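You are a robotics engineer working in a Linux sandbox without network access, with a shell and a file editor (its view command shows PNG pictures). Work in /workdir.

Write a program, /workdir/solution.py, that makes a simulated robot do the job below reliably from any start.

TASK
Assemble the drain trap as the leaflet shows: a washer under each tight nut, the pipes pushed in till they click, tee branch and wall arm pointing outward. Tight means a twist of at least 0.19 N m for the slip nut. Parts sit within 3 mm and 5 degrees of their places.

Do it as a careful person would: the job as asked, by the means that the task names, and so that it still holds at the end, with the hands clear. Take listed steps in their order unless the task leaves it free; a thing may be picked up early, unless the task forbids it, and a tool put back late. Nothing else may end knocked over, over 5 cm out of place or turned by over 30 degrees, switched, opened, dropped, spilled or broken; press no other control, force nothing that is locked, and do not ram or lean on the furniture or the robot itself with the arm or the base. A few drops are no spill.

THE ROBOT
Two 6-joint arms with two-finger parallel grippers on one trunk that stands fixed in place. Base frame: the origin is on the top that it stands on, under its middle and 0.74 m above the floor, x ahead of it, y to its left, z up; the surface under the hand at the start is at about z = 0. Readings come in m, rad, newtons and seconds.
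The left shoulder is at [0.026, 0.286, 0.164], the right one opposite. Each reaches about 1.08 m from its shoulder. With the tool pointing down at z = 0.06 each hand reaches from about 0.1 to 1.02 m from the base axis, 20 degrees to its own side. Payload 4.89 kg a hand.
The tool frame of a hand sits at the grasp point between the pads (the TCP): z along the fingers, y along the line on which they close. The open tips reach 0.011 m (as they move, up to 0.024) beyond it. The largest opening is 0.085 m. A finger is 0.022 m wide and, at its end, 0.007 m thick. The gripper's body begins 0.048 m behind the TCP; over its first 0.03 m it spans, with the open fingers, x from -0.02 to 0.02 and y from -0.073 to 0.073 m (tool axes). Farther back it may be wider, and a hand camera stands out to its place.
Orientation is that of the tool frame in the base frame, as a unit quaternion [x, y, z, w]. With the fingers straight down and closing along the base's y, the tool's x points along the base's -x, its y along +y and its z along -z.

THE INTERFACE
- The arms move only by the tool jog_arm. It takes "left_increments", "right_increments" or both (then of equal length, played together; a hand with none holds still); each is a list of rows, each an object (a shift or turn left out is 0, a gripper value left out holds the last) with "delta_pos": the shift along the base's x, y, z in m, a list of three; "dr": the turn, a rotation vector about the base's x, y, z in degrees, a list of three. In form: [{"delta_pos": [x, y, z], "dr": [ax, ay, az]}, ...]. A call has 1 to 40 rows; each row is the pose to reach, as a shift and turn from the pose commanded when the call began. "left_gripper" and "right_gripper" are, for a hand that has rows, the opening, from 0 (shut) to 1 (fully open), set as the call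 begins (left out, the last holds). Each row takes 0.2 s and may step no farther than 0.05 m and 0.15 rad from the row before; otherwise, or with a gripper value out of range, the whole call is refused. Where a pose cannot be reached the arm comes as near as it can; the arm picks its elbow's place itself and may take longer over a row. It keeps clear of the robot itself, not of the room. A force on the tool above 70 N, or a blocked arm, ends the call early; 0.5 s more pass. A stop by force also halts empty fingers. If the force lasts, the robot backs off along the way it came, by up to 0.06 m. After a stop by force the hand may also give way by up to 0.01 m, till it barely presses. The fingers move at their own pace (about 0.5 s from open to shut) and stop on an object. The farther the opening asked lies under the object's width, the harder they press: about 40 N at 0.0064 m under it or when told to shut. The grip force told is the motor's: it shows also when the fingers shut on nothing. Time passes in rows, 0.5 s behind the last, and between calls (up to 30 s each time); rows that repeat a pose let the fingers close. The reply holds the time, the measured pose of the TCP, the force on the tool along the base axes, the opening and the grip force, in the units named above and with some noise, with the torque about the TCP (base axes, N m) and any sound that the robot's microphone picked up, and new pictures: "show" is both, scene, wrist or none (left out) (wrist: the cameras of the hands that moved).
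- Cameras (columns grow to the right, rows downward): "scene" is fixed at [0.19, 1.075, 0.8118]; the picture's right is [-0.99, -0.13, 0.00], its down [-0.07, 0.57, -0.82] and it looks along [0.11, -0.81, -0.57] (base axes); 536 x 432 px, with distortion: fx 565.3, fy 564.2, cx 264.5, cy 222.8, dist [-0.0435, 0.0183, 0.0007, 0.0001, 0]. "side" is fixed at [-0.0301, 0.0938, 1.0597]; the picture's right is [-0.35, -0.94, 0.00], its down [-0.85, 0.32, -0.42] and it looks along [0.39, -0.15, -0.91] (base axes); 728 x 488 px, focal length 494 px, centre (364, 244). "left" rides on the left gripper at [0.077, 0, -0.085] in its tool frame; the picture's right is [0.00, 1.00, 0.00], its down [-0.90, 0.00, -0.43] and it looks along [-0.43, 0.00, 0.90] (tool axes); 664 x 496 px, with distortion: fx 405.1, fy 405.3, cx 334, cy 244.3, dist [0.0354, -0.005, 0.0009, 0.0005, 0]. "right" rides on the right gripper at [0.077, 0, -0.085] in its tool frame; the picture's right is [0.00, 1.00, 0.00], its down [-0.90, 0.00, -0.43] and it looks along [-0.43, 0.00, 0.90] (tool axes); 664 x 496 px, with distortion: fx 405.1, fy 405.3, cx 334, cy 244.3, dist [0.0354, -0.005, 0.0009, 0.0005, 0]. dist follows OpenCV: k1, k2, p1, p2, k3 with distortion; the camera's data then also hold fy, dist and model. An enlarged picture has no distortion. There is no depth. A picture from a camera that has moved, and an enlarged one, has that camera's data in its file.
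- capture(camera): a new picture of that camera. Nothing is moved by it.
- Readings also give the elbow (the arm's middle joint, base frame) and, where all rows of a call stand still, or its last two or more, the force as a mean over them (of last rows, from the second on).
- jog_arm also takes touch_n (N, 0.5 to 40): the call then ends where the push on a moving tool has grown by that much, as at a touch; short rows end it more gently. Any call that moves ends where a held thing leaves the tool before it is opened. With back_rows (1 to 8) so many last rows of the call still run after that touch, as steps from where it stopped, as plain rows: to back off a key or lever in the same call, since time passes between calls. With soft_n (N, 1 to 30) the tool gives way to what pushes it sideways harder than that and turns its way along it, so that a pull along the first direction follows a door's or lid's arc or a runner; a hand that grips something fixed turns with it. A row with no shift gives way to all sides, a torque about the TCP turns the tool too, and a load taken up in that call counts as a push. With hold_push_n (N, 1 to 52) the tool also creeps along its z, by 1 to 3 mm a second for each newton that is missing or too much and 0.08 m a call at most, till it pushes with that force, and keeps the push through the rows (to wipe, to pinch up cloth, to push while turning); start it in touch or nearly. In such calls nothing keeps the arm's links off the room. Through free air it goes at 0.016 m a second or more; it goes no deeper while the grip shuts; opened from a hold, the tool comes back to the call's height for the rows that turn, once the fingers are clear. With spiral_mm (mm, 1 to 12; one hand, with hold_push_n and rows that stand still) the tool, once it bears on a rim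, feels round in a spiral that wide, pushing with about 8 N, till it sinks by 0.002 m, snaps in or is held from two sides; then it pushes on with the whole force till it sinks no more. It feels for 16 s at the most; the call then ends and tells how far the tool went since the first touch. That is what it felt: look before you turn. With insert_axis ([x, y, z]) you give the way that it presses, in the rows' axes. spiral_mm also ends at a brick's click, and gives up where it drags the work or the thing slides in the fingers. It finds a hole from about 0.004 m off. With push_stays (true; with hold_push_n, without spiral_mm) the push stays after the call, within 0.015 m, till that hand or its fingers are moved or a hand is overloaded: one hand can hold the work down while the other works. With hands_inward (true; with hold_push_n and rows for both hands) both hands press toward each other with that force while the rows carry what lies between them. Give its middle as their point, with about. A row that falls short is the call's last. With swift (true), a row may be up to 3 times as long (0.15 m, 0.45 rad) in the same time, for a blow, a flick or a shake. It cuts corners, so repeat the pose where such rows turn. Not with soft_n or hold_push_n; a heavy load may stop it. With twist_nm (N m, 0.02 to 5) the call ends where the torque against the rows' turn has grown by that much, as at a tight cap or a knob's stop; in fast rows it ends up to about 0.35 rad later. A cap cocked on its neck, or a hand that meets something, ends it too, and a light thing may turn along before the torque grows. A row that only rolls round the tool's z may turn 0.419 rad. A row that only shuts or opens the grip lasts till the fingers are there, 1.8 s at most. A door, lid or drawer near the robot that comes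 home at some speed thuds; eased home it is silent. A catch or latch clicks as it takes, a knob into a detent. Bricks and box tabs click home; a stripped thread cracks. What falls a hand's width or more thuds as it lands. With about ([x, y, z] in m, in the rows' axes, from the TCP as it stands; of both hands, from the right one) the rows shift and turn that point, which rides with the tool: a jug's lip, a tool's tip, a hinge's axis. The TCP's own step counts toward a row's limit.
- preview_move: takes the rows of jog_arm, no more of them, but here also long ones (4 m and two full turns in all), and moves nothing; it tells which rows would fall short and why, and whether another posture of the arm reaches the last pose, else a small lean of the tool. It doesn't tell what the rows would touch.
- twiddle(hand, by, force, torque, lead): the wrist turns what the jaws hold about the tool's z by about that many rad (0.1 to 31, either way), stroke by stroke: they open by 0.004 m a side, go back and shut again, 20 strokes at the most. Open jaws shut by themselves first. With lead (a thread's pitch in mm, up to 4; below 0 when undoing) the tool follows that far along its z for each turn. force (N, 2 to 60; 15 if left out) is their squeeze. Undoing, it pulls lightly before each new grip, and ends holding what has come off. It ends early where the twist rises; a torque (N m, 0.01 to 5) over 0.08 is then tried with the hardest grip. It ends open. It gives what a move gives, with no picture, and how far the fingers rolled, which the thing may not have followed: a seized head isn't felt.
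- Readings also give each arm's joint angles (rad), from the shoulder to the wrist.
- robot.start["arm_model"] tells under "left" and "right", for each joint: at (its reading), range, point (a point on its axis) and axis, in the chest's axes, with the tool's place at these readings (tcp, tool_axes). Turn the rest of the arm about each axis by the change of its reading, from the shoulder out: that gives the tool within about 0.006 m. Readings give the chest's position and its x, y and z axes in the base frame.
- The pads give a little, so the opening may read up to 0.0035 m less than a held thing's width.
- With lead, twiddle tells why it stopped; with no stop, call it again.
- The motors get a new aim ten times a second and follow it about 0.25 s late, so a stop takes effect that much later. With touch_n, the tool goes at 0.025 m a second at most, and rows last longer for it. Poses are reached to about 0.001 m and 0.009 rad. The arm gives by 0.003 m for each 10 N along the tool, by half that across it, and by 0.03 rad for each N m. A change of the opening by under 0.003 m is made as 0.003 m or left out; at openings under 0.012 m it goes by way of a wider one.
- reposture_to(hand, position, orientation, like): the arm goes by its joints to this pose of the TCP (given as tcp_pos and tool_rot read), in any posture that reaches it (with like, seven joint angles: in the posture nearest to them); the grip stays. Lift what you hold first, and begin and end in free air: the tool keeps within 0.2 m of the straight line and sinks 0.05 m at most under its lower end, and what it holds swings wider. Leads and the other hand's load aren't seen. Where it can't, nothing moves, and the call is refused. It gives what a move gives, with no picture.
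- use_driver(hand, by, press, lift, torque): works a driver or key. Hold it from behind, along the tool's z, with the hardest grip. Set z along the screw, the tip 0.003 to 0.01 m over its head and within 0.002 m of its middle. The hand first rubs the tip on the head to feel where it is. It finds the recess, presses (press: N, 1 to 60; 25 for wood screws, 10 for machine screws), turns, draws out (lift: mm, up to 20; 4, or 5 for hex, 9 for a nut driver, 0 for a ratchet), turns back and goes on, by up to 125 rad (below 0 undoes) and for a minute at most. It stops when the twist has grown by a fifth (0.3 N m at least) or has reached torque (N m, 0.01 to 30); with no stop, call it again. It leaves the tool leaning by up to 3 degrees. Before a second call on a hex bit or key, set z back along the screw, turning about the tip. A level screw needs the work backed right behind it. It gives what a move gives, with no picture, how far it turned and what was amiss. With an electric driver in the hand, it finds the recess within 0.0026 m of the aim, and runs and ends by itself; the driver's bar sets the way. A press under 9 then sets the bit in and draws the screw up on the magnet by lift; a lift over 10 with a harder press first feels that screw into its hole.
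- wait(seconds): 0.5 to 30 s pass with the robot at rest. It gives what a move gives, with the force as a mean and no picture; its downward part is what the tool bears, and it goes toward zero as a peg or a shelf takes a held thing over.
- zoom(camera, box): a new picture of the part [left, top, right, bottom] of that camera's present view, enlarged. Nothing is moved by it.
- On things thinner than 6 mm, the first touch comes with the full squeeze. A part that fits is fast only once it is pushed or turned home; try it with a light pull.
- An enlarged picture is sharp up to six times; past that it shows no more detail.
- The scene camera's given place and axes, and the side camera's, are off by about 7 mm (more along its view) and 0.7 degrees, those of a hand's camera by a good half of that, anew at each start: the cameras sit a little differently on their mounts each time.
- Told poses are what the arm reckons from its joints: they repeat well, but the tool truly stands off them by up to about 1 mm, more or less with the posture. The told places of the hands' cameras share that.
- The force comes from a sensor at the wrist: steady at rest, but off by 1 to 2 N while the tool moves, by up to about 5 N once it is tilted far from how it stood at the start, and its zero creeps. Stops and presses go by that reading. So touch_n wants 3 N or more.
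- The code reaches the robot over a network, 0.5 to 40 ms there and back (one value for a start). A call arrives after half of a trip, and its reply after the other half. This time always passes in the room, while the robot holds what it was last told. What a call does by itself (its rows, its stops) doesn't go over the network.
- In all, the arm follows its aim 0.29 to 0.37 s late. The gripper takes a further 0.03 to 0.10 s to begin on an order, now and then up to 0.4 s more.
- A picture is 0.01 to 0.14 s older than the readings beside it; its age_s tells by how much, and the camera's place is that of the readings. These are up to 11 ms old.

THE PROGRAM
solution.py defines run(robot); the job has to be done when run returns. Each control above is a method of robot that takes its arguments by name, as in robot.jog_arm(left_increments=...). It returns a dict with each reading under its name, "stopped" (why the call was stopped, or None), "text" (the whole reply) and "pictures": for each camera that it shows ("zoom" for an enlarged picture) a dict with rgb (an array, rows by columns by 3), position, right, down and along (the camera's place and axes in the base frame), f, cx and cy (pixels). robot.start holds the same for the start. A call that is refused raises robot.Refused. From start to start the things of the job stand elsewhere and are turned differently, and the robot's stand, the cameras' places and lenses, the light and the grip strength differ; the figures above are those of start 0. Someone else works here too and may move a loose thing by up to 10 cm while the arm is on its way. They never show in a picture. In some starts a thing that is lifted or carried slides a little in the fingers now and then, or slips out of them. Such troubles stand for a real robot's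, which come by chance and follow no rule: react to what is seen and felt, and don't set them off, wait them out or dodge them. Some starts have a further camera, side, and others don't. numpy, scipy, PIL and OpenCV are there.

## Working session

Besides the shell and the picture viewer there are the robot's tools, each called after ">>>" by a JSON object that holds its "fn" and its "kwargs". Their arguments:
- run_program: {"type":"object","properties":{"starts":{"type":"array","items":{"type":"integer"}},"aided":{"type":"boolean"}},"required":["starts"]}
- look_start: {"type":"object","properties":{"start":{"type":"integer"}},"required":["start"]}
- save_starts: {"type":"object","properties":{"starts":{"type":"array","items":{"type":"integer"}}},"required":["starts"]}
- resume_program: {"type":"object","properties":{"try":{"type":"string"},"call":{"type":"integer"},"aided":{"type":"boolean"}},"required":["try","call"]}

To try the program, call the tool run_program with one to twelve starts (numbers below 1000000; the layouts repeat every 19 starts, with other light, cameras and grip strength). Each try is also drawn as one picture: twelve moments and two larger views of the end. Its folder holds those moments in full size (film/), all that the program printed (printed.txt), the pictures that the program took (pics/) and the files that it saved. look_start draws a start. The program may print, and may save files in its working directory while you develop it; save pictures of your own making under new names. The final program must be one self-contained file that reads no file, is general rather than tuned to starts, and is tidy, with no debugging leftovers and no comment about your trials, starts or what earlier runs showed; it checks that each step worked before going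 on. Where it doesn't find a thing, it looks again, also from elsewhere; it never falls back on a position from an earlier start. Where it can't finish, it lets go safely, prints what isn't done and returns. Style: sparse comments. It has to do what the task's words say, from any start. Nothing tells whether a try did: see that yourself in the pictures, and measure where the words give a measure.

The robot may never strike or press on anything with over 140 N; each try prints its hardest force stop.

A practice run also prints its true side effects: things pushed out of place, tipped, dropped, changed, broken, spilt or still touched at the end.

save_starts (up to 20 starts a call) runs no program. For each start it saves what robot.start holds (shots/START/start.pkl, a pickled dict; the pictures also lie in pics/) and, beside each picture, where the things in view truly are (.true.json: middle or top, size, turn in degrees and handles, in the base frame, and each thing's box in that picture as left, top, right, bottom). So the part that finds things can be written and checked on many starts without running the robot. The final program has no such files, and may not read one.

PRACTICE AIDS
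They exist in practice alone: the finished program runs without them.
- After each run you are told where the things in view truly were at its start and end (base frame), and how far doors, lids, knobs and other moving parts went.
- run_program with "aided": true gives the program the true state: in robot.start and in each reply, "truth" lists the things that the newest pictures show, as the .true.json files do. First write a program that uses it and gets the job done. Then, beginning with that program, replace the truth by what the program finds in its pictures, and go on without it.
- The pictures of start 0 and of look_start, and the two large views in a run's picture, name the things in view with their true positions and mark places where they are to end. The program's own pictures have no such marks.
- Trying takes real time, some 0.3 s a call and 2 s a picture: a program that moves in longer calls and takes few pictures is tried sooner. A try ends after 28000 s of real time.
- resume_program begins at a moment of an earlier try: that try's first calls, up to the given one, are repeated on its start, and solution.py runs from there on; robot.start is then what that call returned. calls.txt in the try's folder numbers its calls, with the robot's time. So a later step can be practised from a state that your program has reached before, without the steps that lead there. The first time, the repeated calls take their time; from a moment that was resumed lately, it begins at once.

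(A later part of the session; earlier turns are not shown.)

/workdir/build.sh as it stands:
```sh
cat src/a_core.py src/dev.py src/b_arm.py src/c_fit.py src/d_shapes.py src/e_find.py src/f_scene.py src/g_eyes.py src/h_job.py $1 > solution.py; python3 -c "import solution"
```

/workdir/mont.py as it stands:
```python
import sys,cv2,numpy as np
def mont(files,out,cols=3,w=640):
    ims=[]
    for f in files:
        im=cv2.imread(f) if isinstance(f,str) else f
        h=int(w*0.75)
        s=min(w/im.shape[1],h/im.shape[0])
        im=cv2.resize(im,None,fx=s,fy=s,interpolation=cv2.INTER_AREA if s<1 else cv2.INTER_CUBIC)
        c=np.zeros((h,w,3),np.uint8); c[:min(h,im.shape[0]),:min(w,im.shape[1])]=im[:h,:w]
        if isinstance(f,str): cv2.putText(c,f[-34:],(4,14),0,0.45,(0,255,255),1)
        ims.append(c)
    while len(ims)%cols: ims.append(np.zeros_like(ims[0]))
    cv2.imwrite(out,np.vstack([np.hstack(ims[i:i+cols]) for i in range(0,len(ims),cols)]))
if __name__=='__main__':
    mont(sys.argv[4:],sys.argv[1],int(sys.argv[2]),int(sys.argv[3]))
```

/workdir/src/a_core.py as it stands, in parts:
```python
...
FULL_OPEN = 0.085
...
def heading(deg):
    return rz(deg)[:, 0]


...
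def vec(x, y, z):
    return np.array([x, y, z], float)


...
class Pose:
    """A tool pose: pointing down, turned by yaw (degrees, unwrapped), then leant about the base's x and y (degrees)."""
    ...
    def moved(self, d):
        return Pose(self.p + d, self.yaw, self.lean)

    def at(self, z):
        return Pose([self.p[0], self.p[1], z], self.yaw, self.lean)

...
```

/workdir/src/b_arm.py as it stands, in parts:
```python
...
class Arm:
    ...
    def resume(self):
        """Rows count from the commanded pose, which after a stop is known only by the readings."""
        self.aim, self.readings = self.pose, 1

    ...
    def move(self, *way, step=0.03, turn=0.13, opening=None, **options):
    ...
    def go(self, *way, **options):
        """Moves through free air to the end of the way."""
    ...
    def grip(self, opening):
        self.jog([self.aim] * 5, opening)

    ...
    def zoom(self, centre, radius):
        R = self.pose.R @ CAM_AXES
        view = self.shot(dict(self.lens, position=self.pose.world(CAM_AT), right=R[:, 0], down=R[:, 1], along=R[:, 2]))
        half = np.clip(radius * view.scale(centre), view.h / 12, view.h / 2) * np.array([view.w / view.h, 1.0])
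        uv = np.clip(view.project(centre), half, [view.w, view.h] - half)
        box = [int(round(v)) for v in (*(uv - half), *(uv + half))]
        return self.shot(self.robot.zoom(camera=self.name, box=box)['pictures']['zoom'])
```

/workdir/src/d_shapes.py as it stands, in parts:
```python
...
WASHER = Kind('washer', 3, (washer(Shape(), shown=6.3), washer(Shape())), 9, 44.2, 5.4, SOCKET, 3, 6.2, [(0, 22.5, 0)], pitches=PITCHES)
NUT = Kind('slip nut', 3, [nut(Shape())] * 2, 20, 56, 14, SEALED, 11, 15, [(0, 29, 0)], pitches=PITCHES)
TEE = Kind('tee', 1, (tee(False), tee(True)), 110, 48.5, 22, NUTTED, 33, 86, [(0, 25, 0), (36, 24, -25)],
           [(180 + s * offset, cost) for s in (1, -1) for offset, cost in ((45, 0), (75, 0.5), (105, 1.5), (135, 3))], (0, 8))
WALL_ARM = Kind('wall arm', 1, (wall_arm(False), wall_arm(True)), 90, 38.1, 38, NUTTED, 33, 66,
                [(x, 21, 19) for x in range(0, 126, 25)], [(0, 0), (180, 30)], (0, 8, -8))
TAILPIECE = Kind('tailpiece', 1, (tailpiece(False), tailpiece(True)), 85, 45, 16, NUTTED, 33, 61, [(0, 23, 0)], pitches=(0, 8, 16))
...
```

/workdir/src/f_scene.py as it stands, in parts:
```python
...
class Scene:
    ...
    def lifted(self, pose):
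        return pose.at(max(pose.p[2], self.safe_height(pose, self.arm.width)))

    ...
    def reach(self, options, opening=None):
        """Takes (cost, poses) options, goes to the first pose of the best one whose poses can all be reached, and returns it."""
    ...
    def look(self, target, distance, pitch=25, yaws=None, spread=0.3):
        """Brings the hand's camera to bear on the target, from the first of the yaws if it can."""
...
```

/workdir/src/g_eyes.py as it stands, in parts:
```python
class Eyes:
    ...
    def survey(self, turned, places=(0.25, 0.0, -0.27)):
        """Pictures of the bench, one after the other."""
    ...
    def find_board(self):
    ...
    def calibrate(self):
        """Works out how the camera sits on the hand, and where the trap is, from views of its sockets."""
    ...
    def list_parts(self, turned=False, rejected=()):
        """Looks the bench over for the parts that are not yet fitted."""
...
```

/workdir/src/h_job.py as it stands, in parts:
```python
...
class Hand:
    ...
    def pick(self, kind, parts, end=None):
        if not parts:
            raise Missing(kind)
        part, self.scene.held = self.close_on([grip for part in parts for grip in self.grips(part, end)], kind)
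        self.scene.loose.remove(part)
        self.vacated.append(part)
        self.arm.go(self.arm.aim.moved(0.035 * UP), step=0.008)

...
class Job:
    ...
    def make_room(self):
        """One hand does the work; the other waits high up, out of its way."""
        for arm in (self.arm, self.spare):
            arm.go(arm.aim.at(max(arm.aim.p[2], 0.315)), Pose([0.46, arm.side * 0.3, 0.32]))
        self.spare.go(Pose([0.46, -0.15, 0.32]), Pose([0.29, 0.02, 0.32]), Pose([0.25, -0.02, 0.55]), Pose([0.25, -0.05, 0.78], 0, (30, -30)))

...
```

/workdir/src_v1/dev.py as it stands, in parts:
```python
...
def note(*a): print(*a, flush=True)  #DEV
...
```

```bash
cd /workdir && python3 - <<'EOF'
from tools import *
def near(run,t0,t1,kind=''):
    calls=[l.split() for l in open(f'runs/{run}/calls.txt')]
    return [int(c[0]) for c in calls if t0<=float(c[1])<=t1 and c[3] in kind]
print(near('022_start2',359,400,'capture'), near('022_start5',236,280,'capture zoom'), near('022_start3',0,70,'capture'))
EOF
ls runs/022_start2/pics | head -20; ls runs/022_start2/pics/*left.png runs/022_start3/pics/*left.png runs/022_start5/pics/*left.png | xargs -n1 basename | tr '\n' ' '; cat runs/022_start2/pics/000_left.json | head -c 600
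```

```text
[178, 182, 192, 202, 210] [123, 126, 127, 128, 129, 130, 131, 132, 135, 136, 137, 138, 139, 140, 141, 144, 145, 146, 147, 148, 149, 150, 153] [6, 30, 43, 51]
000_left.json
000_left.png
000_right.json
000_right.png
000_scene.json
000_scene.png
000_side.json
000_side.png
007_left.json
007_left.png
011_zoom.json
011_zoom.png
015_zoom.json
015_zoom.png
019_zoom.json
019_zoom.png
022_zoom.json
022_zoom.png
026_zoom.json
026_zoom.png
000_left.png 007_left.png 038_left.png 052_left.png 060_left.png 191_left.png 207_left.png 212_left.png 222_left.png 232_left.png 241_left.png 246_left.png 250_left.png 258_left.png 264_left.png 271_left.png 276_left.png 281_left.png 291_left.png 301_left.png 308_left.png 314_left.png 318_left.png 325_left.png 330_left.png 339_left.png 344_left.png 348_left.png 358_left.png 370_left.png 378_left.png 000_left.png 007_left.png 037_left.png 051_left.png 060_left.png 080_left.png 084_left.png 099_left.png 107_left.png 234_left.png 266_left.png 271_left.png 274_left.png 284_left.png 295_left.png 303_left.png 308_left.png 313_left.png 325_left.png 335_left.png 344_left.png 000_left.png 007_left.png 038_left.png 052_left.png 059_left.png 146_left.png 149_left.png 159_left.png 168_left.png 186_left.png 189_left.png 198_left.png 208_left.png 227_left.png 230_left.png 238_left.png 248_left.png 266_left.png 270_left.png 281_left.png 291_left.png 310_left.png 313_left.png 319_left.png 328_left.png {"position": [0.448, 0.1938, 0.4455], "right": [0.0001, 1.0, -0.001], "down": [0.9028, 0.0003, 0.4301], "along": [0.4301, -0.001, -0.9028], "f": 405.1, "cx": 334.0, "cy": 244.3, "fy": 405.3, "dist": [0.0354, -0.005, 0.0009, 0.0005, 0], "model": "radial", "age_s": 0.039}
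```

```bash
cd /workdir && python3 mont.py m1.png 3 620 runs/022_start2/pics/{212,222,232}_left.png runs/022_start2/pics/{250,258,264}_left.png runs/022_start5/pics/{149,159,168}_left.png; python3 mont.py m2.png 3 500 runs/022_start3/pics/{037,051,060}_left.png
```

```text
(no output)
```

View /workdir/m1.png

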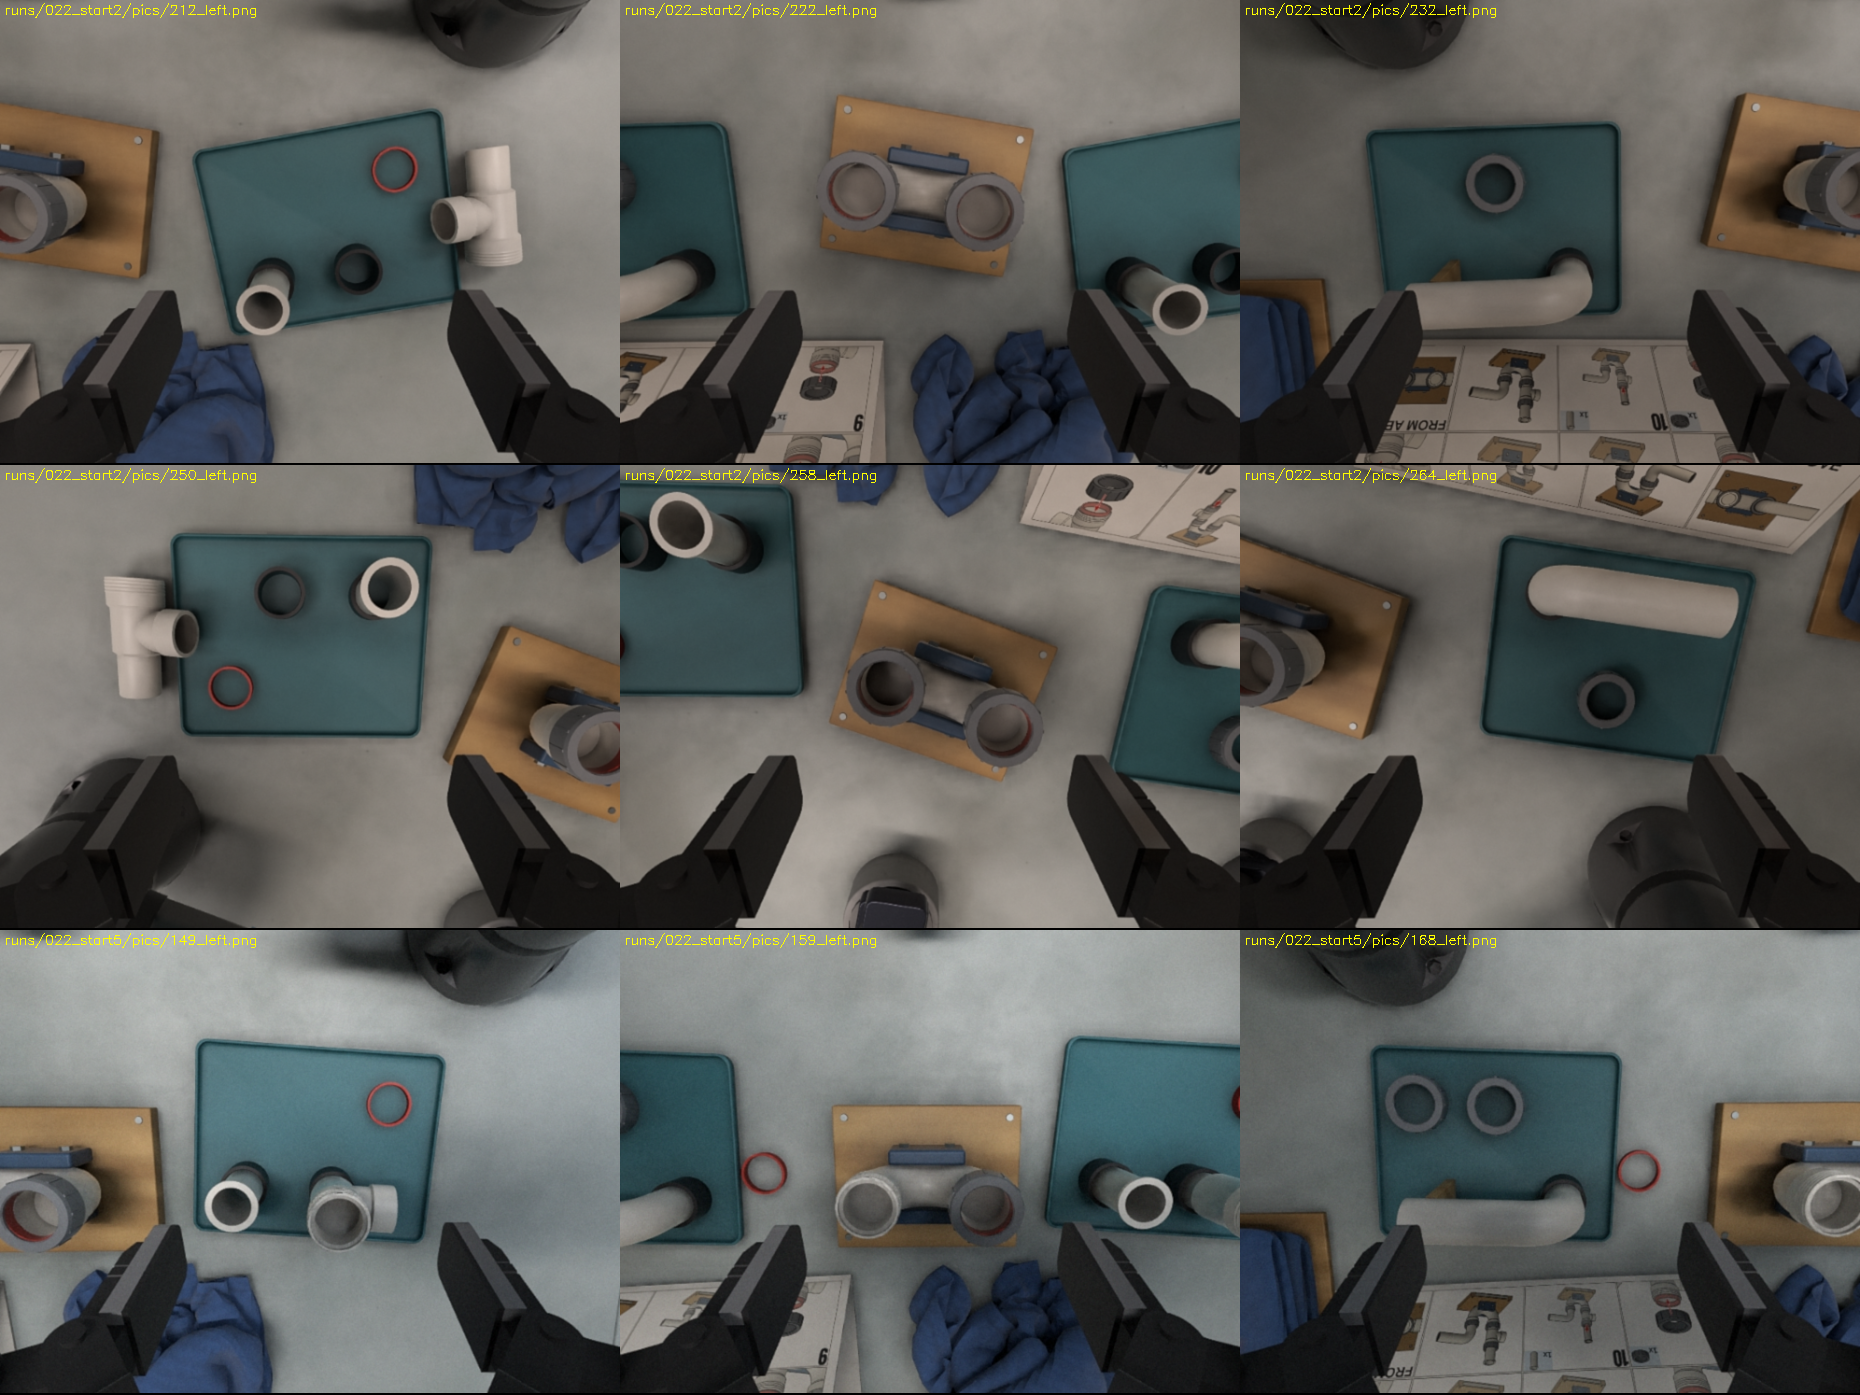

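```bash
cd /workdir && python3 - <<'EOF'
import glob,re,numpy as np
for f in sorted(glob.glob('runs/0[12][1289]_*/printed.txt')):
    step=''
    for l in open(f):
        if l.startswith('=='): step=l.strip()
        if l.startswith(' held'):
            c=np.array(re.search(r'change \[(.*)\]',l).group(1).split(),float); t=float(re.search(r' t([\d.]+)',l).group(1)); s=float(re.search(r' s([\d.]+)',l).group(1))
            if np.abs(c).max()>1.6 or t>2.6 or s<0.6: print(f[5:16],step[:28],l.strip()[:100])
EOF
grep -A32 "TROUBLE t84" runs/022_start3/printed.txt | grep -E "^   washer"; grep -A32 "TROUBLE t528" runs/022_start15/printed.txt | grep -E "^   washer"; grep -h "seat" runs/02[12]*/printed.txt | sed 's/.* s\(0\.[0-9]*\) .*/\1/' | sort | head -8 | tr '\n' ' '
python3 mont.py m1.png 3 520 $(ls runs/022_start5/pics/*zoom.png | awk -F'[/_]' '$5>168 && $5<185' | tail -3)
```

```text
018_start0/ == t381 real 224 cpu 15 held [311.4 -66.  239.9] y-31.2 t0.0 s0.45 change [-0.5  0.5 -0.8]
018_start0/ == t381 real 224 cpu 15 held [260.9 -35.2 227.4] y-31.2 t0.2 s0.46 change [0.1 0.  0. ]
019_start1/ == tee t334 real 218 held [341.8 -15.4 259.9] y-98.4 t0.6 s0.70 change [ 1.8 -0.7 -0.4]
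019_start1/ == wall arm t414 real 268 held [314.7  98.3 241.7] y82.7 t0.8 s0.76 change [ 2.2 -0.2 -1.9]
019_start12 == washer on B t208 real 136 held [218.4 -75.4 152.1] y-19.9 t3.0 s0.98 change [-0.3  0.   1.6]
019_start16 == nut on the tee t482 real  held [ 163.5 -171.2  251.8] y-139.8 t0.3 s0.78 change [ 1.9 -0.4  0.3]
021_start12 == wall arm t436 real 265 held [223.4  30.2 241.5] y59.7 t0.9 s0.72 change [-1.6  0.7 -2.1]
021_start12 == washer on the tee t487 re held [ 172.  -153.4  236.1] y-19.5 t5.5 s0.93 change [0.4 0.1 0.1]
021_start13 == washer on B t228 real 130 held [261.7 -88.5 137.6] y-20.2 t0.2 s0.58 change [ 0.6 -0.2 -0. ]
021_start13 == wall arm t416 real 241 held [ 321.8 -102.   239.2] y-13.9 t0.7 s0.72 change [-2.8  1.1 -1.1]
021_start13 == nut on the tee t498 real  held [ 197.6 -117.   252.2] y-80.1 t0.4 s0.82 change [2.4 1.4 0.1]
022_start10 == tee t345 real 238 held [266.8 -56.3 258.5] y-5.3 t0.3 s0.81 change [ 1.7  0.2 -0.3]
022_start15 == washer on the tee t508 re held [320.6 -60.  235.3] y-19.6 t1.8 s0.96 change [-1.7 -0.3  0.1]
022_start2/ == nut on B t235 real 172 held [282.  -17.9 174.6] y-20.1 t0.8 s0.76 change [-0.4 -1.  -5.6]
022_start7/ == tee t348 real 234 held [210.9 -52.  259.6] y-131.2 t0.2 s0.74 change [ 1.8 -0.6 -0.1]
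022_start7/ == wall arm t395 real 270 held [253.1  59.1 231.9] y48.9 t2.3 s0.72 change [-1.1  0.3  7.9]
   washer [258.4 170.7  14.7] y-0.0 t0.0 s0.93
   washer [231.8 329.7  13.1] y0.0 t0.0 s0.92
   washer [232.2 257.6  14.4] y-0.0 t0.0 s0.80
   washer [236.2 343.8  14.5] y-0.0 t0.0 s0.93
 seat [319.6 -58.4 254.7] y-49.7 l[12.2 10.2] [282.8 -14.1 205.2] y-0.0 t0.0 s1.00 change [-0.  -0.1  0.4] 0.34 0.35 0.36 0.37 0.62 0.62 0.63 
```

View /workdir/m1.png

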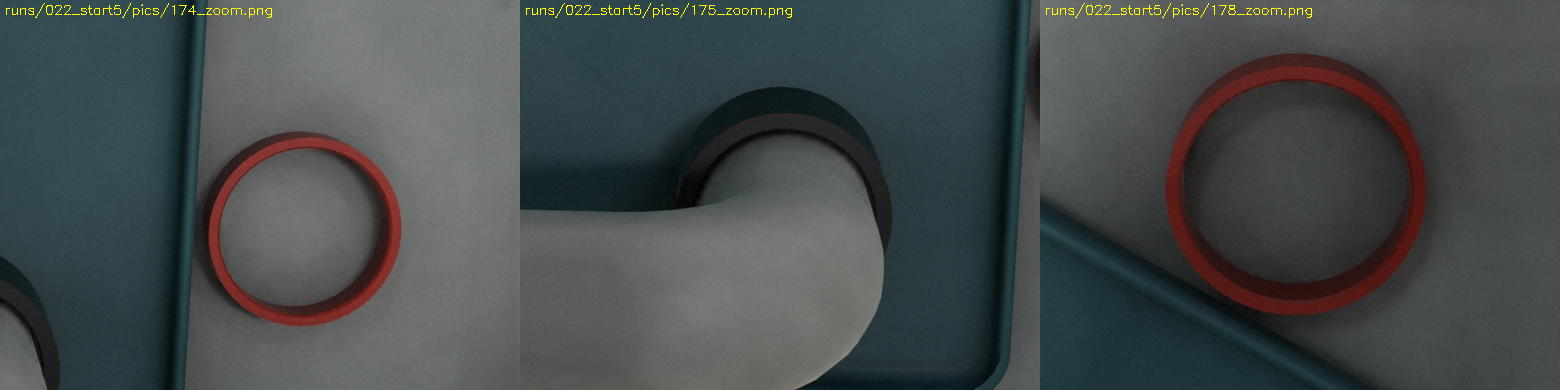

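```bash
cd /workdir && cp -r src src_v2 && cat > x2.py <<'EOF'


def run(robot):
    import pickle
    job = Job(robot)
    arm, scene, eyes, hand = job.arm, job.scene, job.eyes, job.hand
    rng = np.random.default_rng(int(robot.start['left_tcp_pos'][0] * 1e4) + int(robot.start['pictures']['left']['rgb'].sum()))
    job.make_room()
    scene.trap = eyes.find_board(); eyes.calibrate()
    eyes.list_parts(True)
    D = dict(mount=arm.mount.copy(), trap=(scene.trap.p, scene.trap.yaw), loose=[(p.kind.name, p.p, p.yaw) for p in scene.loose], close=[])
    def raw(pic): 
        d = dict(pic.__dict__); d['channels'] = None; f = d.pop('fingers'); d['hand'] = (f.pose.p, f.pose.yaw, f.pose.lean, f.width); return d
    D['before'] = [raw(p) for t in (True, False) for p in eyes.survey(t)]
    for kind in (WALL_ARM, TEE, TAILPIECE, NUT, NUT, NUT, WASHER, WASHER):
        try:
            hand.pick(kind, [p for p in scene.loose if p.kind is kind])
            p = arm.aim.p; t = rng.uniform(0.1, 1.0)
            goal = p + t * (scene.trap.p + 0.07 * heading(rng.uniform(0, 360)) - p)
            pose = scene.lifted(Pose(goal, arm.aim.yaw, arm.aim.lean).at(0.1))
            scene.reach([(0, [pose])])
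            arm.move(pose.moved(vec(0, -np.sign(p[1]) * 0.06, 0)), opening=FULL_OPEN)
        except Trouble as e:
            note('T', e)
        scene.held = None
        arm.resume(); arm.grip(FULL_OPEN); arm.go(arm.aim.at(0.28))
    D['after'] = []; T = {}
    for t in (True, False):
        for p in eyes.survey(t):
            D['after'].append(raw(p))
            for th in robot.capture(camera='left')['truth']: T[(th['name'], tuple(th['centre']))] = th
    D['truth'] = [t for t in T.values() if t['name'] in ('slip washer', 'slip nut', 'baffle tee', 'wall arm', 'tailpiece')]
    for th in D['truth']:
        note(th['name'], th['centre'], th['yaw'], th.get('tilt'), th['size'])
        pics = []
        for yaw in (-20, -140):
            try:
                scene.look(np.array(th['centre']), 0.26, 15, yaw + np.array([0, -30, 30, -60, 60]))
                pics.append(raw(arm.zoom(np.array(th['centre']), 0.02 + 0.6 * max(th['size']))))
            except Trouble as e: note('T', e)
        D['close'].append(pics)
    pickle.dump(D, open('drop.pkl', 'wb'))
    note('-' * 2000)
EOF
bash build.sh x2.py
```

```text
(no output)
```

>>> {"fn": "run_program", "kwargs": {"starts": [0,1,4,5,9,11], "aided": true}}

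```text
start 0: the program ran to its end; ended at 389 s after 236 calls; force stops 0; side effects: none; picture: runs/023_start0/film.png
truly, at the start (base frame, m): clamped trap bend middle [0.221, -0.011, 0.059], turned -31.0 degrees; slip washer middle [0.251, 0.341, 0.009], turned -92.0 degrees; slip washer middle [0.248, 0.269, 0.009], turned -92.0 degrees; slip washer middle [0.245, 0.197, 0.009], turned -92.0 degrees; slip nut middle [0.228, -0.259, 0.014], turned -78.0 degrees; slip nut middle [0.245, -0.337, 0.014], turned -78.0 degrees; baffle tee middle [0.343, 0.299, 0.059], turned -92.0 degrees; wall arm middle [0.334, -0.306, 0.059], turned -78.0 degrees; slip nut middle [0.261, -0.414, 0.014], turned -78.0 degrees; tailpiece middle [0.338, 0.195, 0.047], turned -92.0 degrees; blue work t-shirt middle [0.527, 0.099, 0.04], its own corners (two of the hem, then the upper outer ends) [[0.41, 0.109, 0.002], [0.538, 0.117, 0.002], [0.426, -0.005, 0.002], [0.454, 0.169, 0.001]], the middle of its top edge [0.661, 0.075, 0.005], 13% lying open; drain trap leaflet middle [0.525, -0.3, 0.133], turned -90.0 degrees; slip washer tray middle [0.296, 0.267, 0.015], turned -92.0 degrees; folded work t-shirt middle [0.529, -0.671, 0.037], turned -89.0 degrees; folded work t-shirt middle [0.546, -0.666, 0.017], turned -91.0 degrees; shirt board middle [0.535, -0.667, 0.004], turned -90.0 degrees
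truly, at the end (base frame, m): clamped trap bend middle [0.221, -0.011, 0.059], turned -31.0 degrees; slip washer middle [0.251, 0.341, 0.009], turned -92.0 degrees; slip washer middle [0.307, 0.159, 0.013], turned -103.0 degrees; slip washer middle [0.243, 0.202, 0.009], turned -95.0 degrees; slip nut middle [0.224, -0.288, 0.014], turned -48.0 degrees; slip nut middle [0.246, -0.339, 0.014], turned -79.0 degrees; baffle tee middle [0.345, 0.103, 0.023], turned -121.0 degrees; wall arm middle [0.168, -0.261, 0.019], turned -72.0 degrees; slip nut middle [0.259, -0.137, 0.021], turned 67.0 degrees; tailpiece middle [0.25, 0.147, 0.03], turned -17.0 degrees; slip washer tray middle [0.296, 0.267, 0.015], turned -92.0 degrees; blue work t-shirt middle [0.527, 0.099, 0.04], its own corners (two of the hem, then the upper outer ends) [[0.41, 0.109, 0.002], [0.538, 0.117, 0.002], [0.426, -0.005, 0.002], [0.454, 0.169, 0.001]], the middle of its top edge [0.661, 0.075, 0.005], 13% lying open; grinding chamber leaflet middle [0.629, -0.115, 0.813], turned -90.0 degrees
p washer [0.307, 0.159, 0.013] -103.0 169 [0.044, 0.044, 0.009]
slip washer [0.243, 0.202, 0.009] -95.0 0 [0.044, 0.044, 0.009]
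slip nut [0.224, -0.288, 0.014] -48.0 0 [0.057, 0.057, 0.02]
slip nut [0.246, -0.339, 0.014] -79.0 0 [0.057, 0.057, 0.02]
baffle tee [0.345, 0.103, 0.023] -121.0 87 [0.077, 0.05, 0.11]
wall arm [0.168, -0.261, 0.019] -72.0 90 [0.154, 0.038, 0.109]
slip nut [0.259, -0.137, 0.021] 67.0 154 [0.057, 0.057, 0.02]
tailpiece [0.25, 0.147, 0.03] -17.0 83 [0.045, 0.045, 0.085]
--------------------------------------------------------------------------------------------------------------------------------------------------------------------------------------------------------------------------------------------------------------------------------------------------------------------------------------------------------------------------------------------------------------------------------------------------------------------------------------------------------------------------------------------------------------------------------------------------------------------------------------------------------------------------------------------------------------------------------------------------------------------------------------------------------------------------------------------------------------------------------------------------------------------------------------------------------------------------------------------------------------------------------------------------------------------------------------------------------------------------------------------------------------------------------------------------------------------------------------------------------------------------------------------------------------------------------------------------------------------------------------------------------------------------------------------------------------------------------------------------------------------------------------------------------------------------------------------------------------------------------------------------------------------------------------------------------------------------------------------------------------------------------------------------------------------------------------------------------------------------------------------------------------------------------------------------------------------------------------------------------------------------------------------------------------------------------

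start 1: the program ran to its end; ended at 381 s after 234 calls; force stops 0; side effects: none; picture: runs/023_start1/film.png
truly, at the start (base frame, m): clamped trap bend middle [0.304, -0.002, 0.059], turned 84.0 degrees; slip washer middle [0.225, 0.329, 0.009], turned -92.0 degrees; slip washer middle [0.222, 0.257, 0.009], turned -92.0 degrees; slip washer middle [0.22, 0.185, 0.009], turned -92.0 degrees; slip nut middle [0.214, -0.226, 0.014], turned -77.0 degrees; slip nut middle [0.231, -0.303, 0.014], turned -77.0 degrees; baffle tee middle [0.316, 0.288, 0.059], turned -92.0 degrees; wall arm middle [0.32, -0.271, 0.059], turned -77.0 degrees; slip nut middle [0.248, -0.38, 0.014], turned -77.0 degrees; tailpiece middle [0.313, 0.184, 0.047], turned -92.0 degrees; drain trap leaflet middle [0.52, -0.297, 0.133], turned -92.0 degrees; blue work t-shirt middle [0.527, 0.099, 0.04], its own corners (two of the hem, then the upper outer ends) [[0.41, 0.109, 0.002], [0.538, 0.117, 0.002], [0.426, -0.005, 0.002], [0.454, 0.169, 0.001]], the middle of its top edge [0.661, 0.075, 0.005], 13% lying open; folded work t-shirt middle [0.529, -0.671, 0.037], turned -89.0 degrees; folded work t-shirt middle [0.546, -0.666, 0.017], turned -91.0 degrees; slip washer tray middle [0.27, 0.256, 0.015], turned -92.0 degrees; disposer motor leaflet middle [0.629, 0.345, 0.813], turned -90.0 degrees
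truly, at the end (base frame, m): clamped trap bend middle [0.304, -0.002, 0.059], turned 84.0 degrees; slip washer middle [0.225, 0.329, 0.009], turned -92.0 degrees; slip washer middle [0.261, 0.156, 0.009], turned -88.0 degrees; slip washer middle [0.316, 0.038, 0.123], turned -93.0 degrees; slip nut middle [0.214, -0.226, 0.014], turned -77.0 degrees; slip nut middle [0.231, -0.303, 0.014], turned -77.0 degrees; baffle tee middle [0.384, 0.284, 0.029], turned -49.0 degrees; wall arm middle [0.091, -0.206, 0.019], turned -80.0 degrees; slip nut middle [0.247, -0.292, 0.028], turned -70.0 degrees; tailpiece middle [0.313, 0.185, 0.047], turned -91.0 degrees; slip washer tray middle [0.27, 0.256, 0.015], turned -92.0 degrees; blue work t-shirt middle [0.527, 0.099, 0.04], its own corners (two of the hem, then the upper outer ends) [[0.41, 0.109, 0.002], [0.538, 0.117, 0.002], [0.426, -0.005, 0.002], [0.454, 0.169, 0.001]], the middle of its top edge [0.661, 0.075, 0.005], 13% lying open; grinding chamber leaflet middle [0.629, -0.115, 0.813], turned -90.0 degrees
slip washer [0.261, 0.156, 0.009] -88.0 0 [0.044, 0.044, 0.009]
slip washer [0.316, 0.038, 0.123] -93.0 0 [0.044, 0.044, 0.009]
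slip nut [0.214, -0.226, 0.014] -77.0 0 [0.057, 0.057, 0.02]
slip nut [0.231, -0.303, 0.014] -77.0 0 [0.057, 0.057, 0.02]
baffle tee [0.384, 0.284, 0.029] -49.0 93 [0.077, 0.05, 0.11]
wall arm [0.091, -0.206, 0.019] -80.0 90 [0.154, 0.038, 0.109]
slip nut [0.247, -0.292, 0.028] -70.0 34 [0.057, 0.057, 0.02]
tailpiece [0.313, 0.185, 0.047] -91.0 0 [0.045, 0.045, 0.085]
--------------------------------------------------------------------------------------------------------------------------------------------------------------------------------------------------------------------------------------------------------------------------------------------------------------------------------------------------------------------------------------------------------------------------------------------------------------------------------------------------------------------------------------------------------------------------------------------------------------------------------------------------------------------------------------------------------------------------------------------------------------------------------------------------------------------------------------------------------------------------------------------------------------------------------------------------------------------------------------------------------------------------------------------------------------------------------------------------------------------------------------------------------------------------------------------------------------------------------------------------------------------------------------------------------------------------------------------------------------------------------------------------------------------------------------------------------------------------------------------------------------------------------------------------------------------------------------------------------------------------------------------------------------------------------------------------------------------------------------------------------------------------------------------------------------------------------------------------------------------------------------------------------------------------------------------------------------------------------------------------------------------------------------------------------------------------------

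start 4: the program ran to its end; ended at 430 s after 256 calls; force stops 0; side effects: none; picture: runs/023_start4/film.png
truly, at the start (base frame, m): clamped trap bend middle [0.17, -0.09, 0.059], turned 1.0 degrees; slip washer middle [0.197, 0.277, 0.009], turned -89.0 degrees; slip washer middle [0.199, 0.205, 0.009], turned -89.0 degrees; slip washer middle [0.201, 0.133, 0.009], turned -89.0 degrees; slip nut middle [0.201, -0.289, 0.014], turned -86.0 degrees; slip nut middle [0.206, -0.368, 0.014], turned -86.0 degrees; baffle tee middle [0.291, 0.241, 0.059], turned -89.0 degrees; wall arm middle [0.299, -0.349, 0.059], turned -86.0 degrees; slip nut middle [0.212, -0.447, 0.014], turned -86.0 degrees; tailpiece middle [0.294, 0.138, 0.047], turned -89.0 degrees; drain trap leaflet middle [0.484, -0.338, 0.133], turned -92.0 degrees; blue work t-shirt middle [0.477, 0.048, 0.04], its own corners (two of the hem, then the upper outer ends) [[0.36, 0.058, 0.002], [0.488, 0.067, 0.002], [0.376, -0.056, 0.002], [0.404, 0.119, 0.001]], the middle of its top edge [0.611, 0.024, 0.005], 13% lying open; slip nut tray middle [0.25, -0.365, 0.038], turned -86.0 degrees
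truly, at the end (base frame, m): clamped trap bend middle [0.17, -0.09, 0.059], turned 1.0 degrees; slip washer middle [0.197, 0.277, 0.009], turned -89.0 degrees; slip washer middle [0.187, 0.116, 0.009], turned 147.0 degrees; slip washer middle [0.214, 0.006, 0.014], turned 66.0 degrees; slip nut middle [0.243, -0.185, 0.021], turned 130.0 degrees; slip nut middle [0.166, -0.096, 0.128], turned -88.0 degrees; baffle tee middle [0.281, 0.028, 0.022], turned -126.0 degrees; wall arm middle [0.327, -0.276, 0.027], turned -136.0 degrees; slip nut middle [0.122, -0.157, 0.03], turned -84.0 degrees; tailpiece middle [0.22, 0.07, 0.028], turned -29.0 degrees; slip washer tray middle [0.247, 0.206, 0.015], turned -89.0 degrees; blue work t-shirt middle [0.477, 0.048, 0.04], its own corners (two of the hem, then the upper outer ends) [[0.36, 0.058, 0.002], [0.488, 0.067, 0.002], [0.376, -0.056, 0.002], [0.404, 0.119, 0.001]], the middle of its top edge [0.611, 0.024, 0.005], 13% lying open; grinding chamber leaflet middle [0.579, -0.165, 0.813], turned -90.0 degrees
 washer [0.187, 0.116, 0.009] 147.0 180 [0.044, 0.044, 0.009]
slip washer [0.214, 0.006, 0.014] 66.0 152 [0.044, 0.044, 0.009]
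slip nut [0.243, -0.185, 0.021] 130.0 154 [0.057, 0.057, 0.02]
slip nut [0.166, -0.096, 0.128] -88.0 0 [0.057, 0.057, 0.02]
baffle tee [0.281, 0.028, 0.022] -126.0 87 [0.077, 0.05, 0.11]
wall arm [0.327, -0.276, 0.027] -136.0 87 [0.154, 0.038, 0.109]
slip nut [0.122, -0.157, 0.03] -84.0 0 [0.057, 0.057, 0.02]
tailpiece [0.22, 0.07, 0.028] -29.0 77 [0.045, 0.045, 0.085]
--------------------------------------------------------------------------------------------------------------------------------------------------------------------------------------------------------------------------------------------------------------------------------------------------------------------------------------------------------------------------------------------------------------------------------------------------------------------------------------------------------------------------------------------------------------------------------------------------------------------------------------------------------------------------------------------------------------------------------------------------------------------------------------------------------------------------------------------------------------------------------------------------------------------------------------------------------------------------------------------------------------------------------------------------------------------------------------------------------------------------------------------------------------------------------------------------------------------------------------------------------------------------------------------------------------------------------------------------------------------------------------------------------------------------------------------------------------------------------------------------------------------------------------------------------------------------------------------------------------------------------------------------------------------------------------------------------------------------------------------------------------------------------------------------------------------------------------------------------------------------------------------------------------------------------------------------------------------------------------------------------------------------------------------------------------------------------

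start 5: the program ran to its end; ended at 421 s after 251 calls; force stops 0; side effects: none; picture: runs/023_start5/film.png
truly, at the start (base frame, m): clamped trap bend middle [0.309, -0.004, 0.059], turned -91.0 degrees; slip washer middle [0.231, 0.331, 0.009], turned -94.0 degrees; slip washer middle [0.226, 0.259, 0.009], turned -94.0 degrees; slip washer middle [0.221, 0.188, 0.009], turned -94.0 degrees; slip nut middle [0.236, -0.244, 0.014], turned -92.0 degrees; slip nut middle [0.233, -0.323, 0.014], turned -92.0 degrees; baffle tee middle [0.321, 0.286, 0.059], turned -94.0 degrees; wall arm middle [0.327, -0.315, 0.059], turned -92.0 degrees; slip nut middle [0.23, -0.402, 0.014], turned -92.0 degrees; tailpiece middle [0.314, 0.183, 0.047], turned -94.0 degrees; drain trap leaflet middle [0.523, -0.295, 0.133], turned -88.0 degrees; blue work t-shirt middle [0.527, 0.098, 0.04], its own corners (two of the hem, then the upper outer ends) [[0.41, 0.108, 0.002], [0.538, 0.117, 0.002], [0.426, -0.006, 0.002], [0.454, 0.169, 0.001]], the middle of its top edge [0.661, 0.074, 0.005], 13% lying open; slip nut tray middle [0.277, -0.325, 0.038], turned -92.0 degrees; slip washer tray middle [0.274, 0.256, 0.015], turned -94.0 degrees
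truly, at the end (base frame, m): clamped trap bend middle [0.309, -0.004, 0.059], turned -91.0 degrees; slip washer middle [0.231, 0.331, 0.009], turned -94.0 degrees; slip washer middle [0.24, 0.141, 0.014], turned -90.0 degrees; slip washer middle [0.244, 0.033, 0.025], turned -97.0 degrees; slip nut middle [0.24, -0.03, 0.03], turned -99.0 degrees; slip nut middle [0.32, -0.144, 0.01], turned -93.0 degrees; baffle tee middle [0.405, 0.157, 0.031], turned -128.0 degrees; wall arm middle [0.438, -0.073, 0.026], turned -89.0 degrees; slip nut middle [0.238, -0.134, 0.01], turned 56.0 degrees; tailpiece middle [0.314, 0.183, 0.047], turned -94.0 degrees; slip washer tray middle [0.274, 0.256, 0.015], turned -94.0 degrees; blue work t-shirt middle [0.528, 0.098, 0.039], its own corners (two of the hem, then the upper outer ends) [[0.408, 0.106, 0.002], [0.538, 0.117, 0.002], [0.43, -0.015, 0.005], [0.454, 0.169, 0.001]], the middle of its top edge [0.661, 0.075, 0.005], 13% lying open; grinding chamber leaflet middle [0.629, -0.115, 0.813], turned -90.0 degrees
09]
slip washer [0.24, 0.141, 0.014] -90.0 16 [0.044, 0.044, 0.009]
slip washer [0.244, 0.033, 0.025] -97.0 0 [0.044, 0.044, 0.009]
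slip nut [0.24, -0.03, 0.03] -99.0 0 [0.057, 0.057, 0.02]
slip nut [0.32, -0.144, 0.01] -93.0 0 [0.057, 0.057, 0.02]
baffle tee [0.405, 0.157, 0.031] -128.0 88 [0.077, 0.05, 0.11]
wall arm [0.438, -0.073, 0.026] -89.0 101 [0.154, 0.038, 0.109]
slip nut [0.238, -0.134, 0.01] 56.0 180 [0.057, 0.057, 0.02]
tailpiece [0.314, 0.183, 0.047] -94.0 0 [0.045, 0.045, 0.085]
--------------------------------------------------------------------------------------------------------------------------------------------------------------------------------------------------------------------------------------------------------------------------------------------------------------------------------------------------------------------------------------------------------------------------------------------------------------------------------------------------------------------------------------------------------------------------------------------------------------------------------------------------------------------------------------------------------------------------------------------------------------------------------------------------------------------------------------------------------------------------------------------------------------------------------------------------------------------------------------------------------------------------------------------------------------------------------------------------------------------------------------------------------------------------------------------------------------------------------------------------------------------------------------------------------------------------------------------------------------------------------------------------------------------------------------------------------------------------------------------------------------------------------------------------------------------------------------------------------------------------------------------------------------------------------------------------------------------------------------------------------------------------------------------------------------------------------------------------------------------------------------------------------------------------------------------------------------------------------------------------------------------------------------------------------------------------------

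start 9: the program ran to its end; ended at 412 s after 255 calls; force stops 0; side effects: none; picture: runs/023_start9/film.png
truly, at the start (base frame, m): clamped trap bend middle [0.273, 0.008, 0.059], turned 167.0 degrees; slip washer middle [0.228, 0.34, 0.009], turned -90.0 degrees; slip washer middle [0.228, 0.268, 0.009], turned -90.0 degrees; slip washer middle [0.228, 0.196, 0.009], turned -90.0 degrees; slip nut middle [0.241, -0.251, 0.014], turned -82.0 degrees; slip nut middle [0.252, -0.329, 0.014], turned -82.0 degrees; baffle tee middle [0.321, 0.301, 0.059], turned -90.0 degrees; wall arm middle [0.343, -0.304, 0.059], turned -82.0 degrees; slip nut middle [0.263, -0.408, 0.014], turned -82.0 degrees; tailpiece middle [0.321, 0.198, 0.047], turned -90.0 degrees; drain trap leaflet middle [0.53, -0.289, 0.133], turned -88.0 degrees; blue work t-shirt middle [0.527, 0.098, 0.04], its own corners (two of the hem, then the upper outer ends) [[0.41, 0.108, 0.002], [0.538, 0.117, 0.002], [0.426, -0.006, 0.002], [0.454, 0.169, 0.001]], the middle of its top edge [0.661, 0.074, 0.005], 13% lying open; slip washer tray middle [0.276, 0.268, 0.015], turned -90.0 degrees; folded work t-shirt middle [0.529, -0.671, 0.037], turned -89.0 degrees; folded work t-shirt middle [0.546, -0.666, 0.017], turned -91.0 degrees; shirt board middle [0.535, -0.667, 0.004], turned -90.0 degrees
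truly, at the end (base frame, m): clamped trap bend middle [0.273, 0.008, 0.059], turned 167.0 degrees; slip washer middle [0.228, 0.34, 0.009], turned -90.0 degrees; slip washer middle [0.219, 0.131, 0.048], turned -92.0 degrees; slip washer middle [0.274, 0.008, 0.069], turned -144.0 degrees; slip nut middle [0.25, -0.22, 0.019], turned -75.0 degrees; slip nut middle [0.312, -0.109, 0.01], turned -71.0 degrees; baffle tee middle [0.266, 0.135, 0.029], turned -92.0 degrees; wall arm middle [0.222, -0.098, 0.029], turned -16.0 degrees; slip nut middle [0.177, -0.194, 0.016], turned 9.0 degrees; tailpiece middle [0.362, 0.108, 0.026], turned -179.0 degrees; blue work t-shirt middle [0.527, 0.098, 0.04], its own corners (two of the hem, then the upper outer ends) [[0.41, 0.108, 0.002], [0.538, 0.117, 0.002], [0.426, -0.006, 0.002], [0.454, 0.169, 0.001]], the middle of its top edge [0.661, 0.074, 0.005], 13% lying open; slip washer tray middle [0.276, 0.268, 0.015], turned -90.0 degrees; grinding chamber leaflet middle [0.629, -0.115, 0.813], turned -90.0 degrees; drain trap leaflet middle [0.53, -0.289, 0.133], turned -88.0 degrees
 washer [0.219, 0.131, 0.048] -92.0 23 [0.044, 0.044, 0.009]
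slip washer [0.274, 0.008, 0.069] -144.0 180 [0.044, 0.044, 0.009]
slip nut [0.25, -0.22, 0.019] -75.0 10 [0.057, 0.057, 0.02]
slip nut [0.312, -0.109, 0.01] -71.0 0 [0.057, 0.057, 0.02]
baffle tee [0.266, 0.135, 0.029] -92.0 85 [0.077, 0.05, 0.11]
wall arm [0.222, -0.098, 0.029] -16.0 107 [0.154, 0.038, 0.109]
slip nut [0.177, -0.194, 0.016] 9.0 166 [0.057, 0.057, 0.02]
tailpiece [0.362, 0.108, 0.026] -179.0 97 [0.045, 0.045, 0.085]
------------------------------------------------------------------------------------------------------------------------------------------------------------------------------------------------------------------------------------------------------------------------------------------------------------------------------------------------------------------------------------------------------------------------------------------------------------------------------------------------------------------------------------------------------------------------------------------------------------------------------------------------------------------------------------------------------------------------------------------------------------------------------------------------------------------------------------------------------------------------------------------------------------------------------------------------------------------------------------------------------------------------------------------------------------------------------------------------------------------------------------------------------------------------------------------------------------------------------------------------------------------------------------------------------------------------------------------------------------------------------------------------------------------------------------------------------------------------------------------------------------------------------------------------------------------------------------------------------------------------------------------------------------------------------------------------------------------------------------------------------------------------------------------------------------------------------------------------------------------------------------------------------------------------------------------------------------------------------------------------------------------------------------------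--------------------------------------

start 11: the program ran to its end; ended at 388 s after 230 calls; force stops 1, the hardest at 70 N; side effects: none; picture: runs/023_start11/film.png
truly, at the start (base frame, m): clamped trap bend middle [0.186, -0.024, 0.059], turned 69.0 degrees; slip washer middle [0.252, 0.341, 0.009], turned -88.0 degrees; slip washer middle [0.255, 0.269, 0.009], turned -88.0 degrees; slip washer middle [0.257, 0.197, 0.009], turned -88.0 degrees; slip nut middle [0.259, -0.233, 0.014], turned -98.0 degrees; slip nut middle [0.248, -0.311, 0.014], turned -98.0 degrees; baffle tee middle [0.347, 0.306, 0.059], turned -88.0 degrees; wall arm middle [0.343, -0.312, 0.059], turned -98.0 degrees; slip nut middle [0.237, -0.39, 0.014], turned -98.0 degrees; tailpiece middle [0.35, 0.203, 0.047], turned -88.0 degrees; drain trap leaflet middle [0.531, -0.291, 0.133], turned -92.0 degrees; blue work t-shirt middle [0.527, 0.098, 0.04], its own corners (two of the hem, then the upper outer ends) [[0.41, 0.108, 0.002], [0.538, 0.117, 0.002], [0.426, -0.006, 0.002], [0.454, 0.169, 0.001]], the middle of its top edge [0.661, 0.074, 0.005], 13% lying open; slip washer tray middle [0.303, 0.271, 0.015], turned -88.0 degrees; slip nut tray middle [0.292, -0.317, 0.038], turned -98.0 degrees
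truly, at the end (base frame, m): clamped trap bend middle [0.186, -0.024, 0.059], turned 69.0 degrees; slip washer middle [0.252, 0.342, 0.009], turned -88.0 degrees; slip washer middle [0.708, -0.076, 0.022], turned 144.0 degrees; slip washer middle [0.123, 0.001, 0.025], turned -86.0 degrees; slip nut middle [0.258, -0.233, 0.014], turned -97.0 degrees; slip nut middle [0.235, -0.323, 0.014], turned -98.0 degrees; baffle tee middle [0.194, 0.11, 0.028], turned -115.0 degrees; wall arm middle [0.269, -0.216, 0.033], turned -35.0 degrees; slip nut middle [0.237, -0.39, 0.014], turned -98.0 degrees; tailpiece middle [0.35, 0.074, 0.02], turned -32.0 degrees; blue work t-shirt middle [0.527, 0.098, 0.04], its own corners (two of the hem, then the upper outer ends) [[0.41, 0.108, 0.002], [0.538, 0.117, 0.002], [0.426, -0.006, 0.002], [0.454, 0.169, 0.001]], the middle of its top edge [0.661, 0.074, 0.005], 13% lying open; slip washer tray middle [0.303, 0.271, 0.015], turned -88.0 degrees; grinding chamber leaflet middle [0.629, -0.115, 0.813], turned -90.0 degrees; drain trap leaflet middle [0.531, -0.291, 0.133], turned -92.0 degrees; slip nut tray middle [0.292, -0.317, 0.038], turned -98.0 degrees
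7.1 306.4] y-127.3 l[ -0.2 -13.8]
T the arm was stopped on its way
slip washer [0.123, 0.001, 0.025] -86.0 0 [0.044, 0.044, 0.009]
slip nut [0.258, -0.233, 0.014] -97.0 0 [0.057, 0.057, 0.02]
slip nut [0.235, -0.323, 0.014] -98.0 0 [0.057, 0.057, 0.02]
baffle tee [0.194, 0.11, 0.028] -115.0 92 [0.077, 0.05, 0.11]
wall arm [0.269, -0.216, 0.033] -35.0 74 [0.154, 0.038, 0.109]
slip nut [0.237, -0.39, 0.014] -98.0 0 [0.057, 0.057, 0.02]
tailpiece [0.35, 0.074, 0.02] -32.0 89 [0.045, 0.045, 0.085]
-----------------------------------------------------------------------------------------------------------------------------------------------------------------------------------------------------------------------------------------------------------------------------------------------------------------------------------------------------------------------------------------------------------------------------------------------------------------------------------------------------------------------------------------------------------------------------------------------------------------------------------------------------------------------------------------------------------------------------------------------------------------------------------------------------------------------------------------------------------------------------------------------------------------------------------------------------------------------------------------------------------------------------------------------------------------------------------------------------------------------------------------------------------------------------------------------------------------------------------------------------------------------------------------------------------------------------------------------------------------------------------------------------------------------------------------------------------------------------------------------------------------------------------------------------------------------------------------------------------------------------------------------------------------------------------------------------------------------------------------------------------------------------------------------------------------------------------------------------------------------------------------------------------------------------------------------------------------------------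---------------------------------------------------------------------------------------------------
```

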